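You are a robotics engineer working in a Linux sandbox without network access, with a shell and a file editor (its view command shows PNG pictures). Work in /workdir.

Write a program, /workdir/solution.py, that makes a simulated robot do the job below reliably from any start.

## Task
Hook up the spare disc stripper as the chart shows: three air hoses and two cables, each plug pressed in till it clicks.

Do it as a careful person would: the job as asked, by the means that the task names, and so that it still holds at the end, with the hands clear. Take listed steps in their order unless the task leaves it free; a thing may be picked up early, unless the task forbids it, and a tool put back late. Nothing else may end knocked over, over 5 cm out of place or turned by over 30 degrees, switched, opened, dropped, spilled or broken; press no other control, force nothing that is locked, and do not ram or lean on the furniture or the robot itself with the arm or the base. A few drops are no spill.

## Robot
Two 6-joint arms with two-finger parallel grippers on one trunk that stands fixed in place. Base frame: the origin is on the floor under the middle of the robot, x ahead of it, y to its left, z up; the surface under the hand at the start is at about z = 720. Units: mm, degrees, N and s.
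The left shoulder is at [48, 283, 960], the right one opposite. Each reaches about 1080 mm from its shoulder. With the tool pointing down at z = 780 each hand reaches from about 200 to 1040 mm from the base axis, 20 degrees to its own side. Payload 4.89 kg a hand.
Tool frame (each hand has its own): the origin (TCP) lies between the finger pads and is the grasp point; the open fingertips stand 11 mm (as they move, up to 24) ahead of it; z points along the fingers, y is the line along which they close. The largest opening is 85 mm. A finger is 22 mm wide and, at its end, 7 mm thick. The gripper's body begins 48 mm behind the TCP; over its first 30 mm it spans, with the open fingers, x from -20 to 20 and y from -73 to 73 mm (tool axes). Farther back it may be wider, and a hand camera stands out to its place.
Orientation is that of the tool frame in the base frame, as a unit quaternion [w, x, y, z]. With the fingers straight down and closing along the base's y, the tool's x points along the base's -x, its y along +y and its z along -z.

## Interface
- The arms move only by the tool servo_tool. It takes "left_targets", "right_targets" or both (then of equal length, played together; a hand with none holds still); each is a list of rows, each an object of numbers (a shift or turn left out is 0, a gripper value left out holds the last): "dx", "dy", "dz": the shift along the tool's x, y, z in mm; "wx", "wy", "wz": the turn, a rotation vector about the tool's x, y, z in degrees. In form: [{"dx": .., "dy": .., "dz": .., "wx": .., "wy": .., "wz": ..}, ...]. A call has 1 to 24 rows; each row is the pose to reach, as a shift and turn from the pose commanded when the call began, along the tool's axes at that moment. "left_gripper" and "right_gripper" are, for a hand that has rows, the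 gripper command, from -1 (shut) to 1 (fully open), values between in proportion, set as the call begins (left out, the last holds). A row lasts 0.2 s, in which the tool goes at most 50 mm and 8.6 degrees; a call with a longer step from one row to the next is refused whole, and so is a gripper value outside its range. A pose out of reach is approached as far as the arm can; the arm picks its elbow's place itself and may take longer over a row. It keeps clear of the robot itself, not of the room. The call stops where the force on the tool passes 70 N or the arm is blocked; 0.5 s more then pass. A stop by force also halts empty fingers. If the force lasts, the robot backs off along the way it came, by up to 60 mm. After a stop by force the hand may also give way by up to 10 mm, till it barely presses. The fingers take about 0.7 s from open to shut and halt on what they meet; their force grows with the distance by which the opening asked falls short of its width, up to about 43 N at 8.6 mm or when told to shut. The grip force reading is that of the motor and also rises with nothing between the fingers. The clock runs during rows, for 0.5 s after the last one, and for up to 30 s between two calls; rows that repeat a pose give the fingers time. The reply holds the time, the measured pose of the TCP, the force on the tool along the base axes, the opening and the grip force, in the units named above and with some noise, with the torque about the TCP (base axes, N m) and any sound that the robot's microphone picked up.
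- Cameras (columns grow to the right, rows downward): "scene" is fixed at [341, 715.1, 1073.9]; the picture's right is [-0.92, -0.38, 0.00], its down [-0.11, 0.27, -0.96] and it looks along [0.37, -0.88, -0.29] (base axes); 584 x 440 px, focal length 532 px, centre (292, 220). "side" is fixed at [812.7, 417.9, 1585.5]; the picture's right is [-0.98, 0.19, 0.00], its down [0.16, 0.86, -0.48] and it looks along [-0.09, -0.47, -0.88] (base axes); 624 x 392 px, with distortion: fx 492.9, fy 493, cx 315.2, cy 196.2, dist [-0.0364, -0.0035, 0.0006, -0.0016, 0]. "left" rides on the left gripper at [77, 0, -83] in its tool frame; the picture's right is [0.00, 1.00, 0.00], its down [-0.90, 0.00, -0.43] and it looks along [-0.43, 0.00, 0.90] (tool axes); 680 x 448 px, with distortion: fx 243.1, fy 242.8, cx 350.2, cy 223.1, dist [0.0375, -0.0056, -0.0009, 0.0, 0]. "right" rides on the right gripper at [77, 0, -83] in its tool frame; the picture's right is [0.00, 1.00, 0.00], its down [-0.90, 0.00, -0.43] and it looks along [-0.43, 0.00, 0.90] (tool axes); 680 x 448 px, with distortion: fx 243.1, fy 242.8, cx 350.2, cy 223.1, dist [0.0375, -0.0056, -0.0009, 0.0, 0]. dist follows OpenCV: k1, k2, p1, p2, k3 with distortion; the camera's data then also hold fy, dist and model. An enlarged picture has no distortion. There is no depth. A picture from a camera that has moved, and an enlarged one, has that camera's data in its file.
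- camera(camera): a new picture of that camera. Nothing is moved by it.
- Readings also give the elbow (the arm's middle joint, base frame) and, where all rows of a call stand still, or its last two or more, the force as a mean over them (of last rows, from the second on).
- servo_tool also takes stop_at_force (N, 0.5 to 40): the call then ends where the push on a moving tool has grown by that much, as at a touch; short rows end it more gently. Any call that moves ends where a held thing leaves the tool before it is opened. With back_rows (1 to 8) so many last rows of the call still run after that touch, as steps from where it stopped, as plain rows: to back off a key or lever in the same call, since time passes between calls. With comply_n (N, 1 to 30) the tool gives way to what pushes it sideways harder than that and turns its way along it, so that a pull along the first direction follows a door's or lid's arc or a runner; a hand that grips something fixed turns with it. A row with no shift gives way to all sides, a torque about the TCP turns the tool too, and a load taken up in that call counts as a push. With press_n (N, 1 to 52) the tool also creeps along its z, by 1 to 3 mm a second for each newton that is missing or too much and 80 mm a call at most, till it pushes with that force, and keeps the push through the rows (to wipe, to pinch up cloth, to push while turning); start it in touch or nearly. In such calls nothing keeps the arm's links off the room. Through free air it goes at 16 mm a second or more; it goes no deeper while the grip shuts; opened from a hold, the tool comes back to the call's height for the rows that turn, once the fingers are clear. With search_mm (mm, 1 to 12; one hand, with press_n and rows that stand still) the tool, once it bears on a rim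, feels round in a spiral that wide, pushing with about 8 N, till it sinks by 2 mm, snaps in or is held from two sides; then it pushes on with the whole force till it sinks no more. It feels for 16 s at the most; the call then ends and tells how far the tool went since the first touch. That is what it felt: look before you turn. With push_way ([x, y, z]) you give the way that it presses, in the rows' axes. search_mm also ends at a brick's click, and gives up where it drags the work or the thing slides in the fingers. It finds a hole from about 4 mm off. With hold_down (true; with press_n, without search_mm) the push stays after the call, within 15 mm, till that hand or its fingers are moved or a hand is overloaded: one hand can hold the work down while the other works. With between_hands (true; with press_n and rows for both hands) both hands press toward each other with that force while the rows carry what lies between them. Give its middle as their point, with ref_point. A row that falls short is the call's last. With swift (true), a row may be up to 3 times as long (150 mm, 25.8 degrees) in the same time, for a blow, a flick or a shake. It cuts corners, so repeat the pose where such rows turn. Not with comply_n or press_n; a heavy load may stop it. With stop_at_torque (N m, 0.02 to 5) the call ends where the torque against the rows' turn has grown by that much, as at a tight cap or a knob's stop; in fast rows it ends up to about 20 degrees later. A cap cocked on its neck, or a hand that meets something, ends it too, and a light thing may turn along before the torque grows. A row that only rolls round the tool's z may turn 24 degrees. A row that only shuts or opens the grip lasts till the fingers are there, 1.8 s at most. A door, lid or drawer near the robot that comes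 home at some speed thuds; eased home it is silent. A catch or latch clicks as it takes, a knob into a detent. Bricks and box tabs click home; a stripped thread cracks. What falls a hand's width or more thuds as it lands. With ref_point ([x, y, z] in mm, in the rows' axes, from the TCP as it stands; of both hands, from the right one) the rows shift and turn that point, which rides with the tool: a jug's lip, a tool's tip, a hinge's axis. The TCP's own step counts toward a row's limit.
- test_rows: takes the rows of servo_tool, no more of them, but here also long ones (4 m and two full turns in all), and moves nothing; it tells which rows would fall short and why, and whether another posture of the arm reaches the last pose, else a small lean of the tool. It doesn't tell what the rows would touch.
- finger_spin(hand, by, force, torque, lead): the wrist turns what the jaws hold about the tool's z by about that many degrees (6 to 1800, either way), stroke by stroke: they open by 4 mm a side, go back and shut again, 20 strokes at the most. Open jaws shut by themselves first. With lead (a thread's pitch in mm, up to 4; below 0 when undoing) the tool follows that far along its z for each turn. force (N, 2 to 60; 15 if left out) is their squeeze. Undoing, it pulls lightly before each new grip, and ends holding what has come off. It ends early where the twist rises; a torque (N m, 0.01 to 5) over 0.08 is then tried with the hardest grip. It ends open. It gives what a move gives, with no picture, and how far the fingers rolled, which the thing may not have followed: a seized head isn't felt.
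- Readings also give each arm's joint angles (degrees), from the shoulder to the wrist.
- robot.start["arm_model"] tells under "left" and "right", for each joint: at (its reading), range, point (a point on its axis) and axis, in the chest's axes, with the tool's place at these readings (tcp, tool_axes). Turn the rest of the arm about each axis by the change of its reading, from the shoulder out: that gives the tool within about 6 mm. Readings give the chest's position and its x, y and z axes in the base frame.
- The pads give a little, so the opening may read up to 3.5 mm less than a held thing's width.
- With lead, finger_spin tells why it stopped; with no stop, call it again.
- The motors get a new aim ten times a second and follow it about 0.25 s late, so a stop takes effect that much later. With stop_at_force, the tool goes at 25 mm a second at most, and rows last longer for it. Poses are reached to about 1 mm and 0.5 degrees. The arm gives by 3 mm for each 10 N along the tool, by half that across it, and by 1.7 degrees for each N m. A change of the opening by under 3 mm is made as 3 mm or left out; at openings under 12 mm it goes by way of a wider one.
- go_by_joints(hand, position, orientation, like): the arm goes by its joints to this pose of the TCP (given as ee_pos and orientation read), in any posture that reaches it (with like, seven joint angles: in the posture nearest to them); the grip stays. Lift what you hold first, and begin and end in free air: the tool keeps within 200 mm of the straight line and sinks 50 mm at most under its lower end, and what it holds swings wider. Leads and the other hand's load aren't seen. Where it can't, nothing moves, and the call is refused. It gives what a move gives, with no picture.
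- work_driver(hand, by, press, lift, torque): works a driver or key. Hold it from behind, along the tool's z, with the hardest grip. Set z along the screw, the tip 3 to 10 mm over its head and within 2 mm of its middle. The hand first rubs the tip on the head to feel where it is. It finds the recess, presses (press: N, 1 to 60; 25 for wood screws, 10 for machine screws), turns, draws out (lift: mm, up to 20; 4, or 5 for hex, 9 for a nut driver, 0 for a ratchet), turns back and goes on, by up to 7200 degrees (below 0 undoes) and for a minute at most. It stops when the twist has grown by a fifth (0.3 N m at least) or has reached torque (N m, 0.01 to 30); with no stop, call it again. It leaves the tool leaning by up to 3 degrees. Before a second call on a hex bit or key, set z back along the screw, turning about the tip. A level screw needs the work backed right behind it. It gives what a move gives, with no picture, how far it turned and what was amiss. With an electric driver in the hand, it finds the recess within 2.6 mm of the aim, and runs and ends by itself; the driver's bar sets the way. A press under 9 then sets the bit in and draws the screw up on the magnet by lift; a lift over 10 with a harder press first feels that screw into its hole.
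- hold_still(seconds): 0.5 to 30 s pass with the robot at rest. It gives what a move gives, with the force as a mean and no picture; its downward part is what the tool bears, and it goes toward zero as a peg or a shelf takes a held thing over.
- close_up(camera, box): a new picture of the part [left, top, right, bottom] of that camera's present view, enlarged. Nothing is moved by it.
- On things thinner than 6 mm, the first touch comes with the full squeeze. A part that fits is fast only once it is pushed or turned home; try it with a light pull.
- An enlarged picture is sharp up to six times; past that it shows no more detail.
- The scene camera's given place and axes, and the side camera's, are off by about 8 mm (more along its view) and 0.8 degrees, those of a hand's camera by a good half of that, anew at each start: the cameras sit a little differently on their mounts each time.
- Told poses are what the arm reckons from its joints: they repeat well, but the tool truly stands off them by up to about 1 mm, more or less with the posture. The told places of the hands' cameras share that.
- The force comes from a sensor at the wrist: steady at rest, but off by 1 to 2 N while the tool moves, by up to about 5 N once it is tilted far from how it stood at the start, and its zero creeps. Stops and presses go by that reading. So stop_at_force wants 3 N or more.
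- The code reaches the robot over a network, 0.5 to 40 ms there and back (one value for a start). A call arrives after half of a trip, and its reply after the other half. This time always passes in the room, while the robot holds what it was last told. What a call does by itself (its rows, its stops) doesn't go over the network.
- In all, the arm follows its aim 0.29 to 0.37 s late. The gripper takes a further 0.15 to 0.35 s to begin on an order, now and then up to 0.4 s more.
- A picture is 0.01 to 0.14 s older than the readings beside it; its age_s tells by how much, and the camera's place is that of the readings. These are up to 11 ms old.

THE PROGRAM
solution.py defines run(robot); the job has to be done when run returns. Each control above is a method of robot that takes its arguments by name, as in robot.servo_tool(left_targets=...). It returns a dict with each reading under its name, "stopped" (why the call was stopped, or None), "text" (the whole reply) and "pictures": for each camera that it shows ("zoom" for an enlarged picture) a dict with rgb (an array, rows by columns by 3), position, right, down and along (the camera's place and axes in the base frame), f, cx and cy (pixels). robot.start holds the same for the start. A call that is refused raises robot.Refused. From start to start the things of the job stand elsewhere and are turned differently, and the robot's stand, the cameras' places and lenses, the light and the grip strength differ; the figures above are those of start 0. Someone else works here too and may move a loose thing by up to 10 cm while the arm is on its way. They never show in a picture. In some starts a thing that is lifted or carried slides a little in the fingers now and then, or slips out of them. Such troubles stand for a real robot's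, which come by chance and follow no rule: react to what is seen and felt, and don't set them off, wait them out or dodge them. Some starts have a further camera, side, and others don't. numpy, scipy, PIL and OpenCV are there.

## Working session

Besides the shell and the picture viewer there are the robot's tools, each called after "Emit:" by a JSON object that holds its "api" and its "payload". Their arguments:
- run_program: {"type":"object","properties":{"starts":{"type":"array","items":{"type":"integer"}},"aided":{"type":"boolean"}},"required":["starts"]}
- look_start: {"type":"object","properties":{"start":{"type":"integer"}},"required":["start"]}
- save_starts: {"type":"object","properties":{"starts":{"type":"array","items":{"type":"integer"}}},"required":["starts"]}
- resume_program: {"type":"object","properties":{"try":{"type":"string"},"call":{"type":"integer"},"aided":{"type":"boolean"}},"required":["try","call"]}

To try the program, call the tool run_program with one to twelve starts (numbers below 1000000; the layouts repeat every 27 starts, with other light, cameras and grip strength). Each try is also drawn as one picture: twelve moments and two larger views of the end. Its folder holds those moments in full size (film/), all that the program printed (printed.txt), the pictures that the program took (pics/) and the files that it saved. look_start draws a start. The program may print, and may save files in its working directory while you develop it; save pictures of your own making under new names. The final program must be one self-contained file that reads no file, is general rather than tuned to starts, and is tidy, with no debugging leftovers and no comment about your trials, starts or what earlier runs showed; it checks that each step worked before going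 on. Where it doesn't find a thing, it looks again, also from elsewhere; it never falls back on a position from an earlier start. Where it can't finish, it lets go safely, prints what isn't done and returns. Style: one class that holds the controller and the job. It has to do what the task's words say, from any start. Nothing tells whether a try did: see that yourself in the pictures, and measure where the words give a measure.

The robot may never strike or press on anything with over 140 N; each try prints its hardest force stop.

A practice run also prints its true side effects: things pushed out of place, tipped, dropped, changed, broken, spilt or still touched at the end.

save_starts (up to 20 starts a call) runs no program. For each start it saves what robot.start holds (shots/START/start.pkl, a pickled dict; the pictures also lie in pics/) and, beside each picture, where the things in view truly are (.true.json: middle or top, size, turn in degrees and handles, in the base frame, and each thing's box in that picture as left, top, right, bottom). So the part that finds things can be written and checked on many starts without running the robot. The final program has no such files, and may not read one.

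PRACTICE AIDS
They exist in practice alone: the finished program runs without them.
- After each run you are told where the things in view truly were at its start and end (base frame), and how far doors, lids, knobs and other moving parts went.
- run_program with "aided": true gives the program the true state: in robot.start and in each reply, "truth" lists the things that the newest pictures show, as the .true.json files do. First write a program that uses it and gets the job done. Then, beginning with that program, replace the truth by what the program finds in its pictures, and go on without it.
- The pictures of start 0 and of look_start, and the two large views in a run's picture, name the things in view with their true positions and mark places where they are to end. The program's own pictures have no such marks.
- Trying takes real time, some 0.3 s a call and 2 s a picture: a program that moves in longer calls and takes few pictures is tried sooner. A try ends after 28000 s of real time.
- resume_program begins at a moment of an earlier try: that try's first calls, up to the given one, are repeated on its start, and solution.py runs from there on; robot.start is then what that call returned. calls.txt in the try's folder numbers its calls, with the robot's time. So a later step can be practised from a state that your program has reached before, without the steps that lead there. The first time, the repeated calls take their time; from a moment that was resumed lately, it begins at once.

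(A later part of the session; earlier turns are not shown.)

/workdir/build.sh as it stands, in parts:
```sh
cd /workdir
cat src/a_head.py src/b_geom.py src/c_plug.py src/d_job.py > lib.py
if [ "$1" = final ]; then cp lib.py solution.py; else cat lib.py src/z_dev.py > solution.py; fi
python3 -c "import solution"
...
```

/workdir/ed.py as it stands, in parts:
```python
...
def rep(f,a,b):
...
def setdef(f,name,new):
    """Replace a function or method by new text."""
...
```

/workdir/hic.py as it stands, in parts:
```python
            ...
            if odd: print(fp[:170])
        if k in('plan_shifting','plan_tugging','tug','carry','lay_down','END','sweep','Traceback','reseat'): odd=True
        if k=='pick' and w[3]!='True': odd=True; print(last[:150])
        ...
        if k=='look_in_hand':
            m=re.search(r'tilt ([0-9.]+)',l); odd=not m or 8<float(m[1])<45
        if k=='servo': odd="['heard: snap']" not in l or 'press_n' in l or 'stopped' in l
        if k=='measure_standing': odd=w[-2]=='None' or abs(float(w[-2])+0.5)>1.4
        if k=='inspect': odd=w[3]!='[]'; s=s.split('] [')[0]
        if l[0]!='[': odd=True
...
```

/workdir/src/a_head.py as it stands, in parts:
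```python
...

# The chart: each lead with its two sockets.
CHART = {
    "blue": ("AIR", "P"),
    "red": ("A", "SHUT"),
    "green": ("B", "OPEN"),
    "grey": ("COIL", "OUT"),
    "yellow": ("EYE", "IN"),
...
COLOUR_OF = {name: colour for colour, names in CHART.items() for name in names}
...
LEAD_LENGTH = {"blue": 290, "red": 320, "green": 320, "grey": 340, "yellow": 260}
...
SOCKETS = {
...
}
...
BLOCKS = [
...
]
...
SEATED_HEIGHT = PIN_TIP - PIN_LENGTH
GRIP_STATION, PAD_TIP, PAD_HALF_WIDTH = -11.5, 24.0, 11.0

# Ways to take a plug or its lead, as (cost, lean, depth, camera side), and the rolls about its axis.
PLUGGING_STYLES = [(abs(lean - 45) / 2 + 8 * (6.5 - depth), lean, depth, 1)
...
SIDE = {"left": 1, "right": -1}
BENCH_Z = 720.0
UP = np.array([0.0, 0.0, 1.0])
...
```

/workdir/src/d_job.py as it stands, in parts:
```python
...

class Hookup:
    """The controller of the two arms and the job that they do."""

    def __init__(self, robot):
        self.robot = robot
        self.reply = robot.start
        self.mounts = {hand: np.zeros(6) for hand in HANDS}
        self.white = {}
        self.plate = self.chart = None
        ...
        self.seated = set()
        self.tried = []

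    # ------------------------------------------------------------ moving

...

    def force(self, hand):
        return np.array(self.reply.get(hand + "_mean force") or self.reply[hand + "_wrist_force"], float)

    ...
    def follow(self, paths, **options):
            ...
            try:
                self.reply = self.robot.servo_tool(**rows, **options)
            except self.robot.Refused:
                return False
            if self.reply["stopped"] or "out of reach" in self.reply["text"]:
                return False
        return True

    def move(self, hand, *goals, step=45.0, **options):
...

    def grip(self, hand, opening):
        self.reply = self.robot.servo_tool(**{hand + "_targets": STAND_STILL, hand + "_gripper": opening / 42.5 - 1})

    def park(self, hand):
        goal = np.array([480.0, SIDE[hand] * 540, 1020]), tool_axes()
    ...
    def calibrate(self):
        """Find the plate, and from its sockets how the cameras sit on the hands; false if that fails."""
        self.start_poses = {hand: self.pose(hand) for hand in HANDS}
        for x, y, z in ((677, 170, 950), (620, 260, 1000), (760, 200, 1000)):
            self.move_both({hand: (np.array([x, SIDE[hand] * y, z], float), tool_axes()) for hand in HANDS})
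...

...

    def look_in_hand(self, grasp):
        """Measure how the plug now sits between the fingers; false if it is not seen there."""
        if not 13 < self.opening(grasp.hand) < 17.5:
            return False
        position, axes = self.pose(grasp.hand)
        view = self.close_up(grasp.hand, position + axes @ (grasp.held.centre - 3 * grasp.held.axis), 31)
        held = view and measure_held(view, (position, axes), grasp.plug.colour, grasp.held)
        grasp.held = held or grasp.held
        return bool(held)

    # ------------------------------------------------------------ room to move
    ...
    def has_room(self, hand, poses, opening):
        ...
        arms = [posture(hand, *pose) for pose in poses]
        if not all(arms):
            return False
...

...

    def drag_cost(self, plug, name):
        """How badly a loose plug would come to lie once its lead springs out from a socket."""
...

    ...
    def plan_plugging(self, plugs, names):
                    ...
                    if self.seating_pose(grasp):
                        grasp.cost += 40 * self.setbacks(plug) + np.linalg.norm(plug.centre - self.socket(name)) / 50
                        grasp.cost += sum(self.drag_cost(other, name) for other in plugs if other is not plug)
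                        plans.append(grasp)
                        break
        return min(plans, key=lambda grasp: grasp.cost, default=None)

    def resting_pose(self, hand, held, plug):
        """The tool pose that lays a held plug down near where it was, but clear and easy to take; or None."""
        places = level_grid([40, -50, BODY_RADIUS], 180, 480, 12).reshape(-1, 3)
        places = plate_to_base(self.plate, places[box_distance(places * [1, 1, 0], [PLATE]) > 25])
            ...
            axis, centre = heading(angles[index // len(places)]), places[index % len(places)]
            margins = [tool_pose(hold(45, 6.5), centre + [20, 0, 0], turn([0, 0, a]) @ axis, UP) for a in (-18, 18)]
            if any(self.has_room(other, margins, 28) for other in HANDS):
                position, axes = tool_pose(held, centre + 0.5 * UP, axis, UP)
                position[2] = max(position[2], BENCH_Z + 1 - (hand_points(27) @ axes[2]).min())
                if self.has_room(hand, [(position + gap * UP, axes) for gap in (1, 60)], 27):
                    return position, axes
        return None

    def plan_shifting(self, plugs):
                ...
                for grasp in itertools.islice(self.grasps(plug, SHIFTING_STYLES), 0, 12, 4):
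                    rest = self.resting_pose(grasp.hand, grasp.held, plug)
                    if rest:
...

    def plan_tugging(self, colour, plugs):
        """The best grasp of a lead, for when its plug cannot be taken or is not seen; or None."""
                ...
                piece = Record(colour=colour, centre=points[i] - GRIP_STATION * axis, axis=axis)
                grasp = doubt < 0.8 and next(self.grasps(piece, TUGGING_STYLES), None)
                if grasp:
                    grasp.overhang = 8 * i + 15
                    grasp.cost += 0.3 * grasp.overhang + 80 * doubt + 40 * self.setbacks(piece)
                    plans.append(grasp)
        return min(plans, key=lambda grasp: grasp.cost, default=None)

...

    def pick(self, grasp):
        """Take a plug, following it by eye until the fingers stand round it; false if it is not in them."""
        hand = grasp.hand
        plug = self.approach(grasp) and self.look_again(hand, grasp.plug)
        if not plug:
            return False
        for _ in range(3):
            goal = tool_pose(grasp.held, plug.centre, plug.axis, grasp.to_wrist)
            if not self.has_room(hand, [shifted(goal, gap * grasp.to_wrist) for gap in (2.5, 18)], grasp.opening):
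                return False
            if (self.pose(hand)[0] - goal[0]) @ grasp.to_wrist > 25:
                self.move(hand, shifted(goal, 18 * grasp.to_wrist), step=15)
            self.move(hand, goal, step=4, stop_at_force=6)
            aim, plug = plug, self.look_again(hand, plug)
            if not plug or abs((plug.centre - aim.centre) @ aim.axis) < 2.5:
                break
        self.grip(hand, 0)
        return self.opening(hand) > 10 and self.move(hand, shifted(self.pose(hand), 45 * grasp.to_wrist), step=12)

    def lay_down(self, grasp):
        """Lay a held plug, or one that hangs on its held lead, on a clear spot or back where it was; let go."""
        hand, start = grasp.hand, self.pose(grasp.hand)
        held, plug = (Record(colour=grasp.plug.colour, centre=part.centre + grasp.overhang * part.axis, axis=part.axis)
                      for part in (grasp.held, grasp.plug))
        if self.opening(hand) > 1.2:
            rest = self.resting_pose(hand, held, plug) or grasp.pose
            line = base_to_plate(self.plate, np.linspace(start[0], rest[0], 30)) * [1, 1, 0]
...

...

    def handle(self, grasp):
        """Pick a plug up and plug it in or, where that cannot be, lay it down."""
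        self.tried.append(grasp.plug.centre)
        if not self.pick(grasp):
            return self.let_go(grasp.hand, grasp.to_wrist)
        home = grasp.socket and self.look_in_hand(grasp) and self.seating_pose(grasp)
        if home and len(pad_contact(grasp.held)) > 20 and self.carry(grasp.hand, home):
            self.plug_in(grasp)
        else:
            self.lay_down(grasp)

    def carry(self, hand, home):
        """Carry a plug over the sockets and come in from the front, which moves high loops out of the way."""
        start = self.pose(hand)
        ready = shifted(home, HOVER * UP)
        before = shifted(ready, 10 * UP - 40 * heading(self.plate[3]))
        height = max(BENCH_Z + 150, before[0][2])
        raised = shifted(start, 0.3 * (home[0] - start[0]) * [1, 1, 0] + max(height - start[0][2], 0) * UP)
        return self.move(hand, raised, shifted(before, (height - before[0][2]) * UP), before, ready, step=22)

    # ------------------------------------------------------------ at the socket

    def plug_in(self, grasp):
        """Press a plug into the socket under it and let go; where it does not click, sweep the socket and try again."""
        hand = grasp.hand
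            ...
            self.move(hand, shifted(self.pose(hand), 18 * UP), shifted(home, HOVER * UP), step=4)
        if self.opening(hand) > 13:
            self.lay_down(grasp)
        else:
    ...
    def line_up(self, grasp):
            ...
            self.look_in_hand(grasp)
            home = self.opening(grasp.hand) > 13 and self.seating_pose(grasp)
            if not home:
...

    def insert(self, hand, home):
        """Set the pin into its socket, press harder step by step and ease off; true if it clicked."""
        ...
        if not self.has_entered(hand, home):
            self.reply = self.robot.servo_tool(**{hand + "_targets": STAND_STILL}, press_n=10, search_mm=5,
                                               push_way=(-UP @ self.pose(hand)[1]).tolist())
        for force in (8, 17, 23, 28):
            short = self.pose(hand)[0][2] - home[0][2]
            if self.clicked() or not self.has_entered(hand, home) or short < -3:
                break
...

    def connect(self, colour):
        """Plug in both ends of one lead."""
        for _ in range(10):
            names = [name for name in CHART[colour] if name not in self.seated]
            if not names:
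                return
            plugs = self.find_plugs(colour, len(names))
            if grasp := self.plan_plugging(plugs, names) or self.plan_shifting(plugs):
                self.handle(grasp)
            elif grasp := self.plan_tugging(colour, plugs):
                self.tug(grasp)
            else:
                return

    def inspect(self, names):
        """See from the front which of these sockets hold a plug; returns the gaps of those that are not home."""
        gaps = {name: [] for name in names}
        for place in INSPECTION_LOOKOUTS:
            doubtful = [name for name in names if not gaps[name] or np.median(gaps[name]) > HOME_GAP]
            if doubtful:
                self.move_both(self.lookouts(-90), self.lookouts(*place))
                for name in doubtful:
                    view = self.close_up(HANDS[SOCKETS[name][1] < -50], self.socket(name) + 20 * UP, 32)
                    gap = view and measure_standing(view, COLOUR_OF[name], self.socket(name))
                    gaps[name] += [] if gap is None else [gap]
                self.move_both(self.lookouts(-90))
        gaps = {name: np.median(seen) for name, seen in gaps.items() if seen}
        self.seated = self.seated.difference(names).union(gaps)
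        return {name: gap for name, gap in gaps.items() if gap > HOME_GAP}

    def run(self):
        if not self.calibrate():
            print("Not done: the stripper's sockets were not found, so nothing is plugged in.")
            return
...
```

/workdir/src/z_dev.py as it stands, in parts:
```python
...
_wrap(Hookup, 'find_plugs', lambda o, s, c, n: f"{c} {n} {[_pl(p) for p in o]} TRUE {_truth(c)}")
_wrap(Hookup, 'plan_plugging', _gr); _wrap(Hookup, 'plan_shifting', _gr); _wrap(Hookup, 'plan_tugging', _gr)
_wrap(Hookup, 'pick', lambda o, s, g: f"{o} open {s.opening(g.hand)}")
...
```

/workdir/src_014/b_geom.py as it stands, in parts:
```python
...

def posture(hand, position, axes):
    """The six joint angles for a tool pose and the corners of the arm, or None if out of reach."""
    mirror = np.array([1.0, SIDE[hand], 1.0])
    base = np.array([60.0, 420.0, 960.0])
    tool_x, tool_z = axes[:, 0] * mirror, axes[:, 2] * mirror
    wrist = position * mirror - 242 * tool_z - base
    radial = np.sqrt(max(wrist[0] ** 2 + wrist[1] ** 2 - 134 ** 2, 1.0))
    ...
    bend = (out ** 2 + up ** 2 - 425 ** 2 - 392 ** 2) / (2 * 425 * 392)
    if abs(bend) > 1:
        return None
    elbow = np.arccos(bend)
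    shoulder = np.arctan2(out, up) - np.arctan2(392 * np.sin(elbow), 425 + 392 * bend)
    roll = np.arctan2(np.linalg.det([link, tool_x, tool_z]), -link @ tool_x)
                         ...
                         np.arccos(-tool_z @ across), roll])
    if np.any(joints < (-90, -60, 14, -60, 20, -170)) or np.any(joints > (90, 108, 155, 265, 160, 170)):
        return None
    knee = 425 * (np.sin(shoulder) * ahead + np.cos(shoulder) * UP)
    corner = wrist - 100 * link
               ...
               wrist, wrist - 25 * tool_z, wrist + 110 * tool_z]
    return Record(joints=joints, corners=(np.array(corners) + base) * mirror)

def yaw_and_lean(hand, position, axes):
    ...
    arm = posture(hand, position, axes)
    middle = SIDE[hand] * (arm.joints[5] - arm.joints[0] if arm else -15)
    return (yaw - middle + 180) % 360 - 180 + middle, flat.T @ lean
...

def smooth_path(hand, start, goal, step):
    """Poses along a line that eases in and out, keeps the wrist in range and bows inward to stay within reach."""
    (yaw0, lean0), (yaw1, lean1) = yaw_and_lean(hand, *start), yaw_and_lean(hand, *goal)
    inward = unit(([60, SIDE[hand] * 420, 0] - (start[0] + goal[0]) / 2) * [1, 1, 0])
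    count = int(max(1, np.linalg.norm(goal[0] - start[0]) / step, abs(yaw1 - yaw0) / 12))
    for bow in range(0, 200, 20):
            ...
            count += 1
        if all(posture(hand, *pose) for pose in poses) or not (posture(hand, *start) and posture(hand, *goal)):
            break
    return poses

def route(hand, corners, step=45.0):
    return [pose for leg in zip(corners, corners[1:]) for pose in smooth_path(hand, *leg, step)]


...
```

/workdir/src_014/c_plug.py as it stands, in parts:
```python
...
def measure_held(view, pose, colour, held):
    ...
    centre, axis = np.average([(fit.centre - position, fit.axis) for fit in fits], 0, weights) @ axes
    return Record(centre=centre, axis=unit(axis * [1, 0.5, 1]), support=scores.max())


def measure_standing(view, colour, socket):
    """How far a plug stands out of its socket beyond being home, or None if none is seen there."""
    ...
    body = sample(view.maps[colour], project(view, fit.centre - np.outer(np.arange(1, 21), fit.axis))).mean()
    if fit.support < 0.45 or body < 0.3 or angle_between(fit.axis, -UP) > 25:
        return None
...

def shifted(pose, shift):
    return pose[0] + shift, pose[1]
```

View /workdir/tmp/m.png

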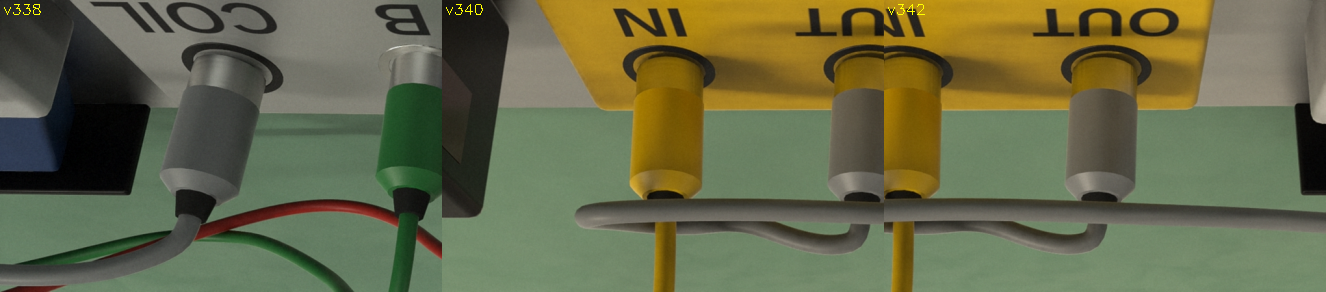

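```bash
cd /workdir && cp -r src src_016 && python3 - <<'E'
from ed import rep,setdef
g,c,j,h='src/b_geom.py','src/c_plug.py','src/d_job.py','src/a_head.py'
rep(g,'"""The six joint angles for a tool pose and the corners of the arm, or None if out of reach."""','"""The six joint angles for a tool pose, the corners of the arm and whether it reaches that far."""')
rep(g,'''    if abs(bend) > 1:
        return None
    elbow = np.arccos(bend)
''','''    elbow = np.arccos(np.clip(bend, -1, 1))
''')
rep(g,'''    if np.any(joints < (-90, -60, 14, -60, 20, -170)) or np.any(joints > (90, 108, 155, 265, 160, 170)):
        return None
''','''    reaches = np.all(joints > (-90, -60, 14, -60, 20, -170)) and np.all(joints < (90, 108, 155, 265, 160, 170))
''')
rep(g,'return Record(joints=joints, corners=(np.array(corners) + base) * mirror)','return Record(joints=joints, roll=joints[5], reaches=reaches, corners=(np.array(corners) + base) * mirror)')
rep(g,'(arm.joints[5] - arm.joints[0] if arm else -15)','(arm.roll - arm.joints[0])')
rep(g,'''    inward = unit(([60, SIDE[hand] * 420, 0] - (start[0] + goal[0]) / 2) * [1, 1, 0])
''','''    inward = toward_shoulder(hand, (start[0] + goal[0]) / 2)
''')
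rep(g,'''        if all(posture(hand, *pose) for pose in poses) or not (posture(hand, *start) and posture(hand, *goal)):
''','''        reached = [posture(hand, *pose).reaches for pose in [start] + poses]
        if all(reached[2:]) or not reached[-1]:
''')
rep(g,"reached = [posture(hand, *pose).reaches for pose in [start] + poses]\n        if all(reached[2:])","reached = [posture(hand, *pose).reaches for pose in poses]\n        if all(reached[1:])")
rep(g,'def smooth_path(','''def toward_shoulder(hand, position):
    return unit((ARM_BASE * [1, SIDE[hand], 1] - position) * [1, 1, 0])


def within_reach(hand, pose):
    """A pose that is only passed through, drawn in as far as the arm needs."""
    options = (shifted(pose, gap * toward_shoulder(hand, pose[0])) for gap in range(0, 250, 15))
    return next((option for option in options if posture(hand, *option).reaches), pose)


def smooth_path(''')
rep(g,'''    base = np.array([60.0, 420.0, 960.0])
''','')
rep(g,'242 * tool_z - base','242 * tool_z - ARM_BASE'); rep(g,'(np.array(corners) + base)','(corners + ARM_BASE)')
rep(g,'''def route(hand, corners, step=45.0):
''','''def route(hand, corners, step=45.0):
    corners = [corners[0], *(within_reach(hand, corner) for corner in corners[1:-1]), corners[-1]]
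''')
rep(g,'def posture(','''def shifted(pose, shift):
    return pose[0] + shift, pose[1]


def posture(''')
rep(c,'''def shifted(pose, shift):
    return pose[0] + shift, pose[1]

''','')
rep(h,'BENCH_Z = 720.0','ARM_BASE = np.array([60.0, 420.0, 960.0])\nBENCH_Z = 720.0')
rep(h,'GRIP_STATION, PAD_TIP','BODY_OPENING = (13, 16.2)  # what the fingers read with a plug, and nothing else, between them\nGRIP_STATION, PAD_TIP')
rep(h,'''# Ways to take a plug or its lead, as (cost, lean, depth, camera side), and the rolls about its axis.''','''# Ways to take a plug or its lead, as (cost, lean, depth, camera side), and the rolls about its axis.''')
rep(c,'def measure_standing(','''def foreign_share(view, plug):
    """How much of a gripped plug's body and of the gaps beside it shows the colour of another lead."""
    side = unit(np.cross(plug.axis, plug.centre - view.origin))
    spots = np.array([plug.centre + s * plug.axis + t * side for s in range(-18, 0, 2) for t in range(-10, 11)])
    return sum(sample(view.maps[colour], project(view, spots)).mean() for colour in set(CHART) - {plug.colour, "grey"})


def measure_standing(''')
E
sh build.sh; cat surveys.py | head -40
```

```text
LONG 867 1303 lines
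from lib import *
import glob,pickle,data
def plugs_of(T):
    return [dict(col=t['name'].split()[0],c=np.array(t['centre'])) for t in T or [] if t['name'].endswith('plug')]
def mk(d,p,rgb,op):
    v=add_colours(make_view(dict(p,rgb=rgb),d['mounts'][p['hand']]),d['white'][p['hand']]); v.open=open_field(v,p['tool'],op-2); return v
def job(d,seated=()):
    J=Hookup(Record(start=None)); J.plate=d['plate']; J.chart=d.get('chart'); J.seated=set(seated); J.mounts=d['mounts']; return J
def old():
    for d in data.load():
        d['white']={h:white_of(make_view([p for p in d['pics'] if p['hand']==h][0],d['mounts'][h]),d['plate']) for h in HANDS}
        V=[mk(d,p,p['rgb'],85) for p in d['pics'] if p['tag'] in('front','back')]
        d['chart']=find_chart(V[2:],d['plate'])
        yield d['name'],job(d),V,d['truth']
def load(run):
    d=pickle.load(open(f'runs/{run}/data.pkl','rb')); d['by']={p['n']:p for p in d['pics']}
    d['view']=lambda n: mk(d,d['by'][n],cv2.imread(f'runs/{run}/v{n:03d}.png')[...,::-1].copy(),d['by'][n]['opening'])
    return d
def new(pat):
    for f in sorted(glob.glob(f'runs/{pat}/data.pkl')):
        run=f.split('/')[1]; d=load(run)
        for n,p in d['by'].items():
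            if 'dist' in p and p['hand']=='left' and n+1 in d['by']:
                T=plugs_of(p['truth']); T+=[t for t in plugs_of(d['by'][n+1]['truth']) if not near(t['c'],[u['c'] for u in T],5)]
                yield f'{run}/{n}',job(d,p['seated']),[d['view'](n),d['view'](n+1)],TTraceback (most recent call last):
  File "<stdin>", line 3, in <module>
  File "/workdir/ed.py", line 3, in rep
    s=open('/workdir/src/'+f).read(); assert s.count(a)==1,(s.count(a),a); open('/workdir/src/'+f,'w').write(s.replace(a,b))
      ~~~~^^^^^^^^^^^^^^^^^^^
FileNotFoundError: [Errno 2] No such file or directory: '/workdir/src/src/b_geom.py'
```

```bash
cd /workdir && cat ed.py && python3 - <<'E'
from ed import rep,setdef
g,c,j,h='b_geom.py','c_plug.py','d_job.py','a_head.py'
rep(g,'"""The six joint angles for a tool pose and the corners of the arm, or None if out of reach."""','"""The six joint angles for a tool pose, the corners of the arm and whether it reaches that far."""')
rep(g,'''    if abs(bend) > 1:
        return None
    elbow = np.arccos(bend)
''','''    elbow = np.arccos(np.clip(bend, -1, 1))
''')
rep(g,'''    if np.any(joints < (-90, -60, 14, -60, 20, -170)) or np.any(joints > (90, 108, 155, 265, 160, 170)):
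        return None
''','''    reaches = np.all(joints > (-90, -60, 14, -60, 20, -170)) and np.all(joints < (90, 108, 155, 265, 160, 170))
''')
rep(g,'return Record(joints=joints, corners=(np.array(corners) + base) * mirror)','return Record(joints=joints, roll=joints[5], reaches=reaches, corners=(corners + ARM_BASE) * mirror)')
rep(g,'(arm.joints[5] - arm.joints[0] if arm else -15)','(arm.roll - arm.joints[0])')
rep(g,'''    inward = unit(([60, SIDE[hand] * 420, 0] - (start[0] + goal[0]) / 2) * [1, 1, 0])
''','''    inward = toward_shoulder(hand, (start[0] + goal[0]) / 2)
''')
rep(g,'''        if all(posture(hand, *pose) for pose in poses) or not (posture(hand, *start) and posture(hand, *goal)):
''','''        reached = [posture(hand, *pose).reaches for pose in poses]
        if all(reached[1:]) or not reached[-1]:
''')
rep(g,'def smooth_path(','''def toward_shoulder(hand, position):
    return unit((ARM_BASE * [1, SIDE[hand], 1] - position) * [1, 1, 0])


def within_reach(hand, pose):
    """A pose that is only passed through, drawn in as far as the arm needs."""
    options = (shifted(pose, gap * toward_shoulder(hand, pose[0])) for gap in range(0, 250, 15))
    return next((option for option in options if posture(hand, *option).reaches), pose)


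def smooth_path(''')
rep(g,'''    base = np.array([60.0, 420.0, 960.0])
''','')
rep(g,'242 * tool_z - base','242 * tool_z - ARM_BASE')
rep(g,'''def route(hand, corners, step=45.0):
''','''def route(hand, corners, step=45.0):
    corners = [corners[0], *(within_reach(hand, corner) for corner in corners[1:-1]), corners[-1]]
''')
rep(g,'def posture(','''def shifted(pose, shift):
    return pose[0] + shift, pose[1]


def posture(''')
rep(c,'''def shifted(pose, shift):
    return pose[0] + shift, pose[1]


''','')
rep(h,'BENCH_Z = 720.0','ARM_BASE = np.array([60.0, 420.0, 960.0])\nBENCH_Z = 720.0')
rep(c,'def measure_standing(','''def foreign_share(view, plug):
    """How much of a gripped plug's body and of the gaps beside it shows the colour of another lead."""
    side = unit(np.cross(plug.axis, plug.centre - view.origin))
    spots = np.array([plug.centre + s * plug.axis + t * side for s in range(-18, 0, 2) for t in range(-10, 11)])
    return sum(sample(view.maps[colour], project(view, spots)).mean() for colour in set(CHART) - {plug.colour, "grey"})


def measure_standing(''')
E
sh build.sh; cat > t10.py <<'E'
from surveys import *
import re,sys
np.set_printoptions(suppress=True,precision=1)
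F=[];S=[]
for f in sorted(glob.glob('runs/01[46]_*/data.pkl')):
    run=f.split('/')[1]; d=load(run); col=None
    for l in open(f'runs/{run}/log.txt'):
        m=re.match(r'\[\d+ c(\d+)\] (\w+) (.*)',l)
        if not m: continue
        n=int(m[1])
        if run=='016_start11' and n>290: break
        if m[2]=='find_plugs': col=m[3].split()[0]
        if m[2]=='look_in_hand' and m[3][0]=='[':
            q=re.match(r'\[(.*?)\] lean (\S+)',m[3]); c=np.array(q[1].split(),float); a=np.radians(float(q[2])); P,A=d['by'][n]['tool']
            F.append((foreign_share(d['view'](n),Record(colour=col,centre=P+A@c,axis=A@[np.sin(a),0,np.cos(a)])),d['by'][n]['opening'],run,n,col))
        if m[2]=='measure_standing':
            q=re.match(r'(\w+) \[(.*?)\] (\S+)',m[3]); so=np.array(q[2].split(),float); view=d['view'](n); colour=q[1]
            view.open = blank_out(view, view.open, [so + box_corners((-8, 8, -8, 8, -20, -4))])
            fits = [fit_plug(view, Record(colour=colour, centre=so + (SEATED_HEIGHT + gap) * UP, axis=-UP)) for gap in (0, 0.5, 3, 7)]
            fit = max(fits, key=lambda fit: fit.support - angle_between(fit.axis, -UP) / 100)
            body = sample(view.maps[colour], project(view, fit.centre - np.outer(np.arange(1, 21), fit.axis))).mean()
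            x=np.linalg.lstsq(np.c_[UP, fit.centre - fit.eye], fit.centre - so, rcond=None)
            T=[t['c'] for t in plugs_of(d['by'][n]['truth']) if np.linalg.norm((t['c']-so)[:2])<4]
            name=min(SOCKETS,key=lambda k:np.linalg.norm(plate_to_base(d['plate'],SOCKETS[k])-so))
            S.append((run,n,name,x[0][0]-9,T[0][2]-720-SOCKETS[name][2]-9 if T else 99,fit.support,body,angle_between(fit.axis,-UP),np.sqrt(x[1][0])))
print([(round(float(f[0]),3),)+f[1:] for f in sorted(F)[::-1][:8]]); print(sorted({f[1] for f in F}),len(F))
for name in SOCKETS: print(name,np.percentile([s[3] for s in S if s[2]==name and s[4]==0],[0,10,50,90,100]),end=' ')
A=np.array([s[3:] for s in S if s[4]<50]); np.set_printoptions(precision=2); print('\n',np.percentile(A[:,2:],[0,2,50,98,100],axis=0).T)
for s in S:
    if s[4]>50 or abs(s[3]+.5-s[4])>1.2 or s[5]<.55 or s[7]>10 or s[8]>1.8: print(*s[:3],np.array(s[3:]))
E
python3 t10.py
```

```text
import re
def rep(f,a,b):
    s=open('/workdir/src/'+f).read(); assert s.count(a)==1,(s.count(a),a); open('/workdir/src/'+f,'w').write(s.replace(a,b))
def setdef(f,name,new):
    """Replace a function or method by new text."""
    s=open('/workdir/src/'+f).read()
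    m=re.search(r'^( *)def %s\('%name,s,re.M); ind=m.group(1)
    e=re.compile(r'\n\n+(?=%s\S)'%(' {0,%d}'%len(ind))+r'|\Z').search(s,m.end())
    open('/workdir/src/'+f,'w').write(s[:m.start()]+new.strip('\n')+s[e.start():] if new else s[:m.start()]+s[e.end():])
UNUSED foreign_share
LONG 883 1319 lines
[(0.154, 15.5, '016_start7', 240, 'green'), (0.136, 16.4, '016_start7', 237, 'green'), (0.126, 15.6, '016_start3', 216, 'grey'), (0.092, 15.2, '014_start12', 222, 'grey'), (0.065, 15.5, '016_start6', 195, 'grey'), (0.058, 15.4, '014_start16', 279, 'grey'), (0.058, 15.6, '016_start4', 216, 'grey'), (0.054, 15.6, '016_start11', 217, 'grey')]
[15.1, 15.2, 15.4, 15.5, 15.6, 15.7, 16.4] 251
AIR [-0.8 -0.7 -0.5 -0.3  0. ] P [-0.6 -0.6 -0.4 -0.2  0. ] A [-0.7 -0.7 -0.4 -0.1 -0. ] B [-0.6 -0.5 -0.2 -0.   0.1] COIL [-1.3 -0.6 -0.1  0.1  0.8] SHUT [-1.1 -1.  -0.8 -0.5 -0.4] OPEN [-0.8 -0.7 -0.5 -0.3 -0.1] OUT [-1.2 -1.1 -0.9 -0.5 -0.4] IN [-1.  -0.8 -0.6 -0.1  2.2] EYE [-1.6 -1.6 -0.8 -0.2 -0.1] 
 [[ 0.67  0.77  0.91  1.    1.  ]
 [ 0.42  0.68  1.    1.    1.  ]
 [ 0.09  0.35  1.88  5.   10.7 ]
 [ 0.    0.01  0.17  0.81  1.01]]
014_start1 356 IN [2.19 0.   0.86 0.96 6.6  0.12]
016_start3 340 IN [0.3  2.   0.67 1.   1.88 0.73]
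016_start5 421 COIL [0.79 0.   0.81 1.   4.16 0.04]
016_start7 250 OPEN [ 9.36 99.    0.35  0.25  2.19  0.94]
016_start7 253 OPEN [-0.33 99.    0.31  0.09  4.87  4.71]
016_start7 256 OPEN [-1.2  99.    0.53  0.56  5.37  0.16]
016_start7 530 A [ 5.26 99.    0.21  0.    8.62  0.42]
016_start7 536 OPEN [ 1.31 99.    0.46  0.65  4.91  4.21]
016_start7 542 A [ 5.86 99.    0.16  0.    5.99  1.63]
016_start7 545 A [-0.12 99.    0.3   0.   19.94  4.06]
016_start7 652 COIL [-1.28  0.    0.67  0.85 10.7   0.16]
016_start7 655 OPEN [-1.97 99.    0.31  0.    6.29  1.5 ]
016_start7 661 OPEN [ 3.96 99.    0.26  0.   13.37  1.37]
016_start7 664 OPEN [ 7.88 99.    0.43  0.   19.68  3.74]
016_start7 1012 COIL [-1.18 99.    0.3   0.16  1.62  0.81]
016_start7 1018 SHUT [ 5.23 99.    0.34  0.    5.54  3.11]
016_start7 1021 COIL [ 6.87 99.    0.35  1.    6.74  1.66]
016_start7 1022 SHUT [ 5.41 99.    0.18  0.    8.35  2.01]
016_start7 1025 COIL [ 2.76 99.    0.38  0.    2.6   1.61]
016_start7 1026 SHUT [ 1.09 99.    0.29  0.    7.59  4.41]
```

```bash
cd /workdir && python3 - <<'E'
from ed import rep,setdef
g,c,j,h='b_geom.py','c_plug.py','d_job.py','a_head.py'
setdef(c,'foreign_share','''
def foreign_share(view, plug):
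    """How much of a gripped plug's body and of the gaps beside it shows the colour of another lead."""
    side = unit(np.cross(plug.axis, plug.centre - view.origin))
    pixels = project(view, [plug.centre + s * plug.axis + t * side for s in range(-18, 0, 2) for t in range(-10, 11)])
    return sum(np.mean(sample(view.maps[colour], pixels) > 0.8) for colour in set(CHART) - {plug.colour, "grey"})
''')
rep(c,"if fit.support < 0.45 or body < 0.3 or angle_between(fit.axis, -UP) > 25:","if fit.support < 0.6 or body < 0.3 or angle_between(fit.axis, -UP) > 20:")
E
sh build.sh; python3 t10.py | head -1; grep -n "def project" -A12 src/b_geom.py | head -8
```

```text
UNUSED foreign_share
LONG 883 1319 lines
[(0.148, 15.5, '016_start7', 240, 'green'), (0.127, 16.4, '016_start7', 237, 'green'), (0.079, 15.6, '016_start3', 216, 'grey'), (0.053, 15.2, '014_start12', 222, 'grey'), (0.026, 15.4, '014_start16', 279, 'grey'), (0.021, 15.6, '016_start11', 217, 'grey'), (0.016, 15.6, '014_start1', 222, 'grey'), (0.011, 15.5, '016_start6', 195, 'grey')]
126:def project(view, points):
127-    """Pixels (column, row) of points; those behind the camera land far outside the picture."""
128-    local = (np.asarray(points) - view.origin) @ view.axes
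129-    depth = np.maximum(local[..., 2], 1e-2)
130-    x, y = local[..., 0] / depth, local[..., 1] / depth
131-    if view.lens is not None:
132-        k1, k2, p1, p2, k3 = view.lens
133-        x, y = np.clip(x, -3, 3), np.clip(y, -3, 3)
```

```bash
cd /workdir && python3 - <<'E'
from ed import rep,setdef
g,c,j,h='b_geom.py','c_plug.py','d_job.py','a_head.py'
rep(j,'''        self.tried = []
''','''        self.tried = []
        self.popped = False
''')
rep(j,'''        self.reply = robot.start
''','''        self.reply = robot.start
        self.start_poses = {hand: self.pose(hand) for hand in HANDS}
''')
rep(j,'''fails."""
        self.start_poses = {hand: self.pose(hand) for hand in HANDS}
''','''fails."""
''')
setdef(j,'clicked','''
    def heard(self, sound):
        return sound in self.reply["text"].partition("heard:")[2]

    def servo(self, **arguments):
        """One call of the arms; false if it was refused, stopped or fell short."""
        try:
            self.reply = self.robot.servo_tool(**arguments)
        except self.robot.Refused:
            return False
        self.popped |= self.heard("pop")
        return not self.reply["stopped"] and "out of reach" not in self.reply["text"]
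''')
rep(j,'''            try:
                self.reply = self.robot.servo_tool(**rows, **options)
            except self.robot.Refused:
                return False
            if self.reply["stopped"] or "out of reach" in self.reply["text"]:
                return False
''','''            if not self.servo(**rows, **options):
                return False
''')
setdef(j,'grip','''
    def grip(self, hand, opening):
        self.servo(**{hand + "_targets": STAND_STILL, hand + "_gripper": opening / 42.5 - 1})
''')
setdef(j,'look_in_hand','''
    def look_in_hand(self, grasp):
        """Measure how the plug now sits between the fingers; returns it as seen there, or None."""
        position, axes = self.pose(grasp.hand)
        view = self.holds_plug(grasp.hand) and self.close_up(
            grasp.hand, position + axes @ (grasp.held.centre - 3 * grasp.held.axis), 31)
        held = view and measure_held(view, (position, axes), grasp.plug.colour, grasp.held)
        grasp.held = held or grasp.held
        return held or None
''')
rep(j,'''    def force(self, hand):''','''    def holds_plug(self, hand):
        return abs(self.opening(hand) - 2 * BODY_RADIUS) < 2.5

    def force(self, hand):''')
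rep(c,'''    return Record(centre=centre, axis=unit(axis * [1, 0.5, 1]), support=scores.max())''','''    return Record(centre=centre, axis=unit(axis * [1, 0.5, 1]), alone=foreign_share(view, fits[scores.argmax()]) < 0.05)''')
rep(j,'''        if not all(arms):''','''        if not all(arm.reaches for arm in arms):''')
setdef(j,'grasps','''
    def grasps(self, plug, styles, radius=BODY_RADIUS, openings=(22,)):
        """The ways to take a plug, or a thinner piece of lead, in these styles that have room; the best first."""
        steepness, anchor = abs(plug.axis[2]), self.anchor(plug.colour)
        outward = -heading(self.plate[3]) if anchor is None else unit(plug.centre - anchor)
        _, top, across = plug_frame(plug.axis, UP if steepness < 0.9 else outward).T
        grasps = []
        for opening in openings:
            spots = [plug.centre + (GRIP_STATION + s) * plug.axis + side * t * across - radius / 2 * top
                     for s in (-6, 0, 6) for t in np.linspace(radius + 4, opening / 2 + 8, 4) for side in (-1, 1)]
            crowding = 60 * self.clutter(np.array(spots)).mean() + (openings[0] - opening)
            for (cost, lean, depth, camera_side), roll in itertools.product(styles, ROLLS):
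                held, to_wrist = hold(lean, depth, camera_side), heading(roll)[:2] @ [top, across]
                pose = tool_pose(held, plug.centre, plug.axis, to_wrist)
                cost += crowding + abs(roll) * (1 - 0.85 * steepness)
                grasps += [Record(plug=plug, hand=hand, held=held, to_wrist=to_wrist, pose=pose, opening=opening,
                                  cost=cost - SIDE[hand] * plug.centre[1] / 100, socket=None, overhang=0, aim=plug)
                           for hand in HANDS if pose[1][2, 2] < -0.35]
        for grasp in sorted(grasps, key=lambda grasp: grasp.cost):
            arm = posture(grasp.hand, *grasp.pose)
            if arm.reaches and abs(arm.roll) < 163:
                way_in = [shifted(grasp.pose, gap * grasp.to_wrist) for gap in (0, 10, 25, 45)]
                if self.has_room(grasp.hand, way_in + [overhead(way_in[-1])], grasp.opening):
                    yield grasp
''')
setdef(j,'drag_cost','''
    def trouble(self, plug, name, other):
        """How badly the other, loose plug of a lead would be placed once this one is in the named socket."""
        offset = (other.centre - self.socket(name)) * [1, 1, 0]
        distance, span = np.linalg.norm(offset), LEAD_LENGTH[plug.colour] - 60
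        local = base_to_plate(self.plate, self.socket(name) + offset * span / distance) * [1, 1, 0]
        crossed = (plug.centre[1] > other.centre[1]) != (name == CHART[plug.colour][0])
        return (0.05 * max(distance - span, 0) + 0.2 * max(span - distance, 0) + 10 * crossed
                + max(45 - box_distance(local, BLOCKS), 0) + 0.4 * max(-130 - local[0], 0))
''')
rep(h,"# The chart: each lead with its two sockets.","# The chart: each lead with its two sockets, the left one first.")
rep(j,'''                        grasp.cost += 40 * self.setbacks(plug) + np.linalg.norm(plug.centre - self.socket(name)) / 50
                        grasp.cost += sum(self.drag_cost(other, name) for other in plugs if other is not plug)
''','''                        grasp.cost += 40 * self.setbacks(plug) + ((plug.centre - self.socket(name))[1] / 70) ** 2
                        grasp.cost += sum(self.trouble(plug, name, other) for other in plugs if other is not plug)
''')
rep(j,'''    def resting_pose(self, hand, held, plug):
        """The tool pose that lays a held plug down near where it was, but clear and easy to take; or None."""
''','''    def resting_pose(self, grasp):
        """The tool pose that lays a plug down near the grasp's aim, clear and easy to take; or None."""
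        hand, plug, roll = grasp.hand, grasp.aim, posture(grasp.hand, *grasp.pose).roll
''')
rep(j,'''            margins = [tool_pose(hold(45, 6.5), centre + [20, 0, 0], turn([0, 0, a]) @ axis, UP) for a in (-18, 18)]
            if any(self.has_room(other, margins, 28) for other in HANDS):
                position, axes = tool_pose(held, centre + 0.5 * UP, axis, UP)
                position[2] = max(position[2], BENCH_Z + 1 - (hand_points(27) @ axes[2]).min())
                if self.has_room(hand, [(position + gap * UP, axes) for gap in (1, 60)], 27):
                    return position, axes
''','''            position, axes = tool_pose(grasp.held, centre - grasp.overhang * axis + 0.5 * UP, axis, UP)
            position[2] = max(position[2], BENCH_Z + 1 - (hand_points(27) @ axes[2]).min())
            if (abs(posture(hand, position, axes).roll - roll) < 180
                    and self.has_room(hand, [(position + gap * UP, axes) for gap in (1, 60)], 27)):
                takes = [tool_pose(hold(45, 6.5), centre + [20, 0, 0], turn([0, 0, a]) @ axis, UP) for a in (-18, 18)]
                if any(self.has_room(taker, takes, 28) for taker in HANDS):
                    return position, axes
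''')
rep(j,"rest = self.resting_pose(grasp.hand, grasp.held, plug)","rest = self.resting_pose(grasp)")
rep(j,'''    def plan_tugging(''','''    def plan_drawing(self, plugs):
        """Where only one plug of a loose lead lies on the bench: the grasp that draws the other out by it."""
        places = [base_to_plate(self.plate, plug.centre) * [1, 1, 0] for plug in plugs]
        free = [(plug, place) for plug, place in zip(plugs, places) if box_distance(place, [PLATE]) > 0]
        if len(free) != 1:
            return None
        plug, (x, y, _) = free[0]
        way = np.sign(plug.centre[1] - trace_lead(self.views, plug, 160, self.clearance)[0][-1, 1])
        goal = plate_to_base(self.plate, [200 if x > 0 else -130, y + 230 * way, BODY_RADIUS])
        plans = []
        for grasp in itertools.islice(self.grasps(plug, SHIFTING_STYLES), 12):
            grasp.aim = Record(colour=plug.colour, centre=goal, axis=heading(80 * way))
            if rest := self.resting_pose(grasp):
                grasp.cost += np.linalg.norm(rest[0] - goal) / 5
                plans.append(grasp)
        return cheapest(plans)

    def plan_tugging(''')
s=open('src/d_job.py').read().replace("min(plans, key=lambda grasp: grasp.cost, default=None)","cheapest(plans)")
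s=s.replace("class Hookup:",'''def cheapest(grasps):
    return min(grasps, key=lambda grasp: grasp.cost, default=None)


class Hookup:''').replace("self.clicked()",'self.heard("snap")')
open('src/d_job.py','w').write(s)
rep(j,"next(self.grasps(piece, TUGGING_STYLES), None)","next(self.grasps(piece, TUGGING_STYLES, 2, (28, 17)), None)")
rep(j,'''                    grasp.overhang = 8 * i + 15
''','''                    grasp.overhang = 8 * i + 15
                    grasp.aim = Record(colour=colour, centre=piece.centre + grasp.overhang * axis, axis=axis)
''')
rep(j,'''        held, plug = (Record(colour=grasp.plug.colour, centre=part.centre + grasp.overhang * part.axis, axis=part.axis)
                      for part in (grasp.held, grasp.plug))
''','')
rep(j,"self.resting_pose(hand, held, plug) or","self.resting_pose(grasp) or")
rep(j,"step=4, stop_at_force=6)\n        self.grip(hand, 0)\n        self.move(hand, shifted(self.pose(hand), 30","step=4, stop_at_force=9)\n        self.grip(hand, 0)\n        self.move(hand, shifted(self.pose(hand), 30")
setdef(j,'pick','''
    def pick(self, grasp):
        """Take a plug, following it by eye until the fingers stand round it; false if it is not in them."""
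        hand, roll = grasp.hand, posture(grasp.hand, *grasp.pose).roll
        plug = self.approach(grasp) and self.look_again(hand, grasp.plug)
        if not plug:
            return False
        for _ in range(3):
            grasp.pose = tool_pose(grasp.held, plug.centre, plug.axis, grasp.to_wrist)
            way_in = [shifted(grasp.pose, gap * grasp.to_wrist) for gap in (18, 2.5)]
            if abs(posture(hand, *grasp.pose).roll - roll) > 90 or not self.has_room(hand, way_in, grasp.opening):
                return False
            if (self.pose(hand)[0] - grasp.pose[0]) @ grasp.to_wrist > 25:
                self.move(hand, way_in[0], step=15)
            self.move(hand, grasp.pose, step=4, stop_at_force=6)
            before, plug = plug, self.look_again(hand, plug)
            if not plug or abs((plug.centre - before.centre) @ before.axis) < 2.5:
                break
        self.grip(hand, 0)
        return self.opening(hand) > 10 and self.move(hand, shifted(self.pose(hand), 45 * grasp.to_wrist), step=12)
''')
setdef(j,'handle','''
    def handle(self, grasp):
        """Pick a plug up and plug it in, or else lay it down; one that came with another lead is put back."""
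        hand = grasp.hand
        self.tried.append(grasp.plug.centre)
        if not self.pick(grasp):
            return self.let_go(hand, grasp.to_wrist)
        held = self.look_in_hand(grasp)
        if self.opening(hand) > 2 * BODY_RADIUS + 0.4 or (held and not held.alone):
            self.tried.append(grasp.plug.centre)
            self.move(hand, grasp.pose, step=5, stop_at_force=5)
            return self.let_go(hand, grasp.to_wrist)
        home = grasp.socket and held and len(pad_contact(held)) > 20 and self.seating_pose(grasp)
        if home and self.carry(hand, home):
            return self.plug_in(grasp)
        return self.lay_down(grasp)
''')
setdef(j,'carry','''
    def carry(self, hand, home):
        """Carry a plug along the plate and cross it only at its socket, clear of the arches of other leads."""
        start, back, ready = self.pose(hand), heading(self.plate[3]), shifted(home, HOVER * UP)
        before = shifted(ready, 10 * UP - 40 * back)
        high = shifted(before, max(BENCH_Z + 150 - before[0][2], 0) * UP)
        turning = route(hand, [start, high])
        abreast = high[0] + np.clip((start[0] - high[0]) @ back, -50, 180) * back, turning[len(turning) // 2][1]
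        raised = shifted(start, (abreast[0] - start[0]) * [0.3, 0.3, 1])
        return self.move(hand, raised, abreast, high, before, ready, step=22)
''')
rep(j,"        if self.opening(hand) > 13:\n","        if self.holds_plug(hand):\n")
rep(j,"self.opening(grasp.hand) > 13 and","self.holds_plug(grasp.hand) and")
rep(j,'''            self.reply = self.robot.servo_tool(**{hand + "_targets": STAND_STILL}, press_n=10, search_mm=5,
                                               push_way=(-UP @ self.pose(hand)[1]).tolist())
''','''            self.feel_for_hole(hand, home)
''')
rep(j,'''    def insert(self''','''    def feel_for_hole(self, hand, home):
        """Let the pin find its hole, then take back most of the hand's stray, which has only tilted the plug."""
        down = (-UP @ self.pose(hand)[1]).tolist()
        self.servo(**{hand + "_targets": STAND_STILL}, press_n=9, search_mm=4, push_way=down)
        stray = (self.pose(hand)[0] - home[0]) * [1, 1, 0]
        goal = shifted(self.pose(hand), np.clip(stray, -1.2, 1.2) - stray)
        self.move(hand, goal, goal, step=3)

    def insert(self''')
rep(j,'"""Press a plug into the socket under it and let go; where it does not click, sweep the socket and try again."""','"""Press a plug into the socket under it and let go; with no click, sweep the socket and try again."""')
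setdef(j,'connect','''
    def connect(self, colour):
        """Plug in both ends of one lead."""
        draws = 0
        for _ in range(12):
            if self.popped:
                self.reseat_all(self.inspect(sorted(self.seated)))
            names = [name for name in CHART[colour] if name not in self.seated]
            if not names:
                return
            plugs = self.find_plugs(colour, len(names))
            if grasp := len(names) == 2 and draws < 2 and self.plan_drawing(plugs):
                draws += 1
                self.handle(grasp)
            elif grasp := self.plan_plugging(plugs, names) or self.plan_shifting(plugs):
                self.handle(grasp)
            elif grasp := self.plan_tugging(colour, plugs):
                self.tug(grasp)
            else:
                return
''')
rep(j,"self.reseat_all(self.inspect(sorted(self.seated)))","for name, gap in self.inspect(sorted(self.seated)).items():\n                    self.reseat(name, gap)")
setdef(j,'inspect','''
    def inspect(self, names):
        """See from the front which of these sockets hold a plug; returns the gaps of those that are not home."""
        self.popped &= not self.seated.issubset(names)
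        readings = {}
        for place in INSPECTION_LOOKOUTS:
            doubtful = [name for name in names if not readings.get(name) or np.median(readings[name]) > HOME_GAP]
            if not doubtful:
                break
            if self.move_both(self.lookouts(-90), self.lookouts(*place)):
                for name in doubtful:
                    view = self.close_up(HANDS[SOCKETS[name][1] < -50], self.socket(name) + 20 * UP, 32)
                    gap = view and measure_standing(view, COLOUR_OF[name], self.socket(name))
                    readings.setdefault(name, []).extend([] if gap is None else [gap])
            self.move_both(self.lookouts(-90))
        gaps = {name: np.median(seen) for name, seen in readings.items() if seen}
        self.seated = self.seated.difference(readings).union(gaps)
        return {name: gap for name, gap in gaps.items() if gap > HOME_GAP}
''')
rep('z_dev.py',"_wrap(Hookup, 'plan_plugging', _gr);","_wrap(Hookup, 'plan_drawing', lambda g, *a: g and _gr(g) + f' aim {g.aim.centre}')\n_wrap(Hookup, 'plan_plugging', _gr);")
rep('z_dev.py',""" s{getattr(h, 'support', 0):.2f}\"""","""{'' if getattr(h, 'alone', 1) else ' CAUGHT'}\"""")
E
sh build.sh; sed -i "s/'plan_shifting','plan_tugging'/'plan_drawing','plan_shifting','plan_tugging'/; s/odd=not m or/odd=not m or 'CAUGHT' in l or/; s/,'lay_down'//; s/'tug',//; s/odd=w\[3\]!='\[\]'; s=s.split('\] \[')\[0\]/odd=w[3]!='{}' or l.count(\"'\")!=20/" hic.py; cat t7.py
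```

```text
LONG 896 1375 lines
from lib import *
from lay import layout
from data import load
import time,pickle
np.set_printoptions(suppress=True,precision=0,linewidth=200)
for d in load():
    s=int(d['name'][5:]); J=Hookup(Record(start=None)); J.plate=d['plate']
    W={h:white_of(make_view([p for p in d['pics'] if p['hand']==h][0],d['mounts'][h]),J.plate) for h in HANDS}
    def V(p):
        v=add_colours(make_view(p,d['mounts'][p['hand']]),W[p['hand']]); v.open=open_field(v,p['tool'],85); return v
    J.views=[V(p) for p in d['pics'] if p['tag'] in('front','back')]
    J.chart=find_chart(J.views[2:],J.plate); print(s,J.plate,J.chart)
    for col in CHART:
        P=[Record(colour=col,centre=t['c'],axis=t['axis']) for t in d['truth'] if t.get('col')==col]
        t=time.time(); g=J.plan_plugging(P,CHART[col]) or J.plan_shifting(P)
        if not g: print('  ',col,'NONE'); continue
        r='' 
        if not g.socket: p,R=J.resting_pose(g.hand,g.held,g.plug); r=(p+R@g.held.centre,np.degrees(np.arctan2(*(R@g.held.axis)[1::-1])).round())
        print('  ',col,g.hand,g.plug.centre,g.socket,'lean',round(np.degrees(np.arctan2(*g.held.axis[::2]))),'roll',round(angle_between(g.to_wrist,UP)),g.opening,round(g.cost),r,round(time.time()-t,1))
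```

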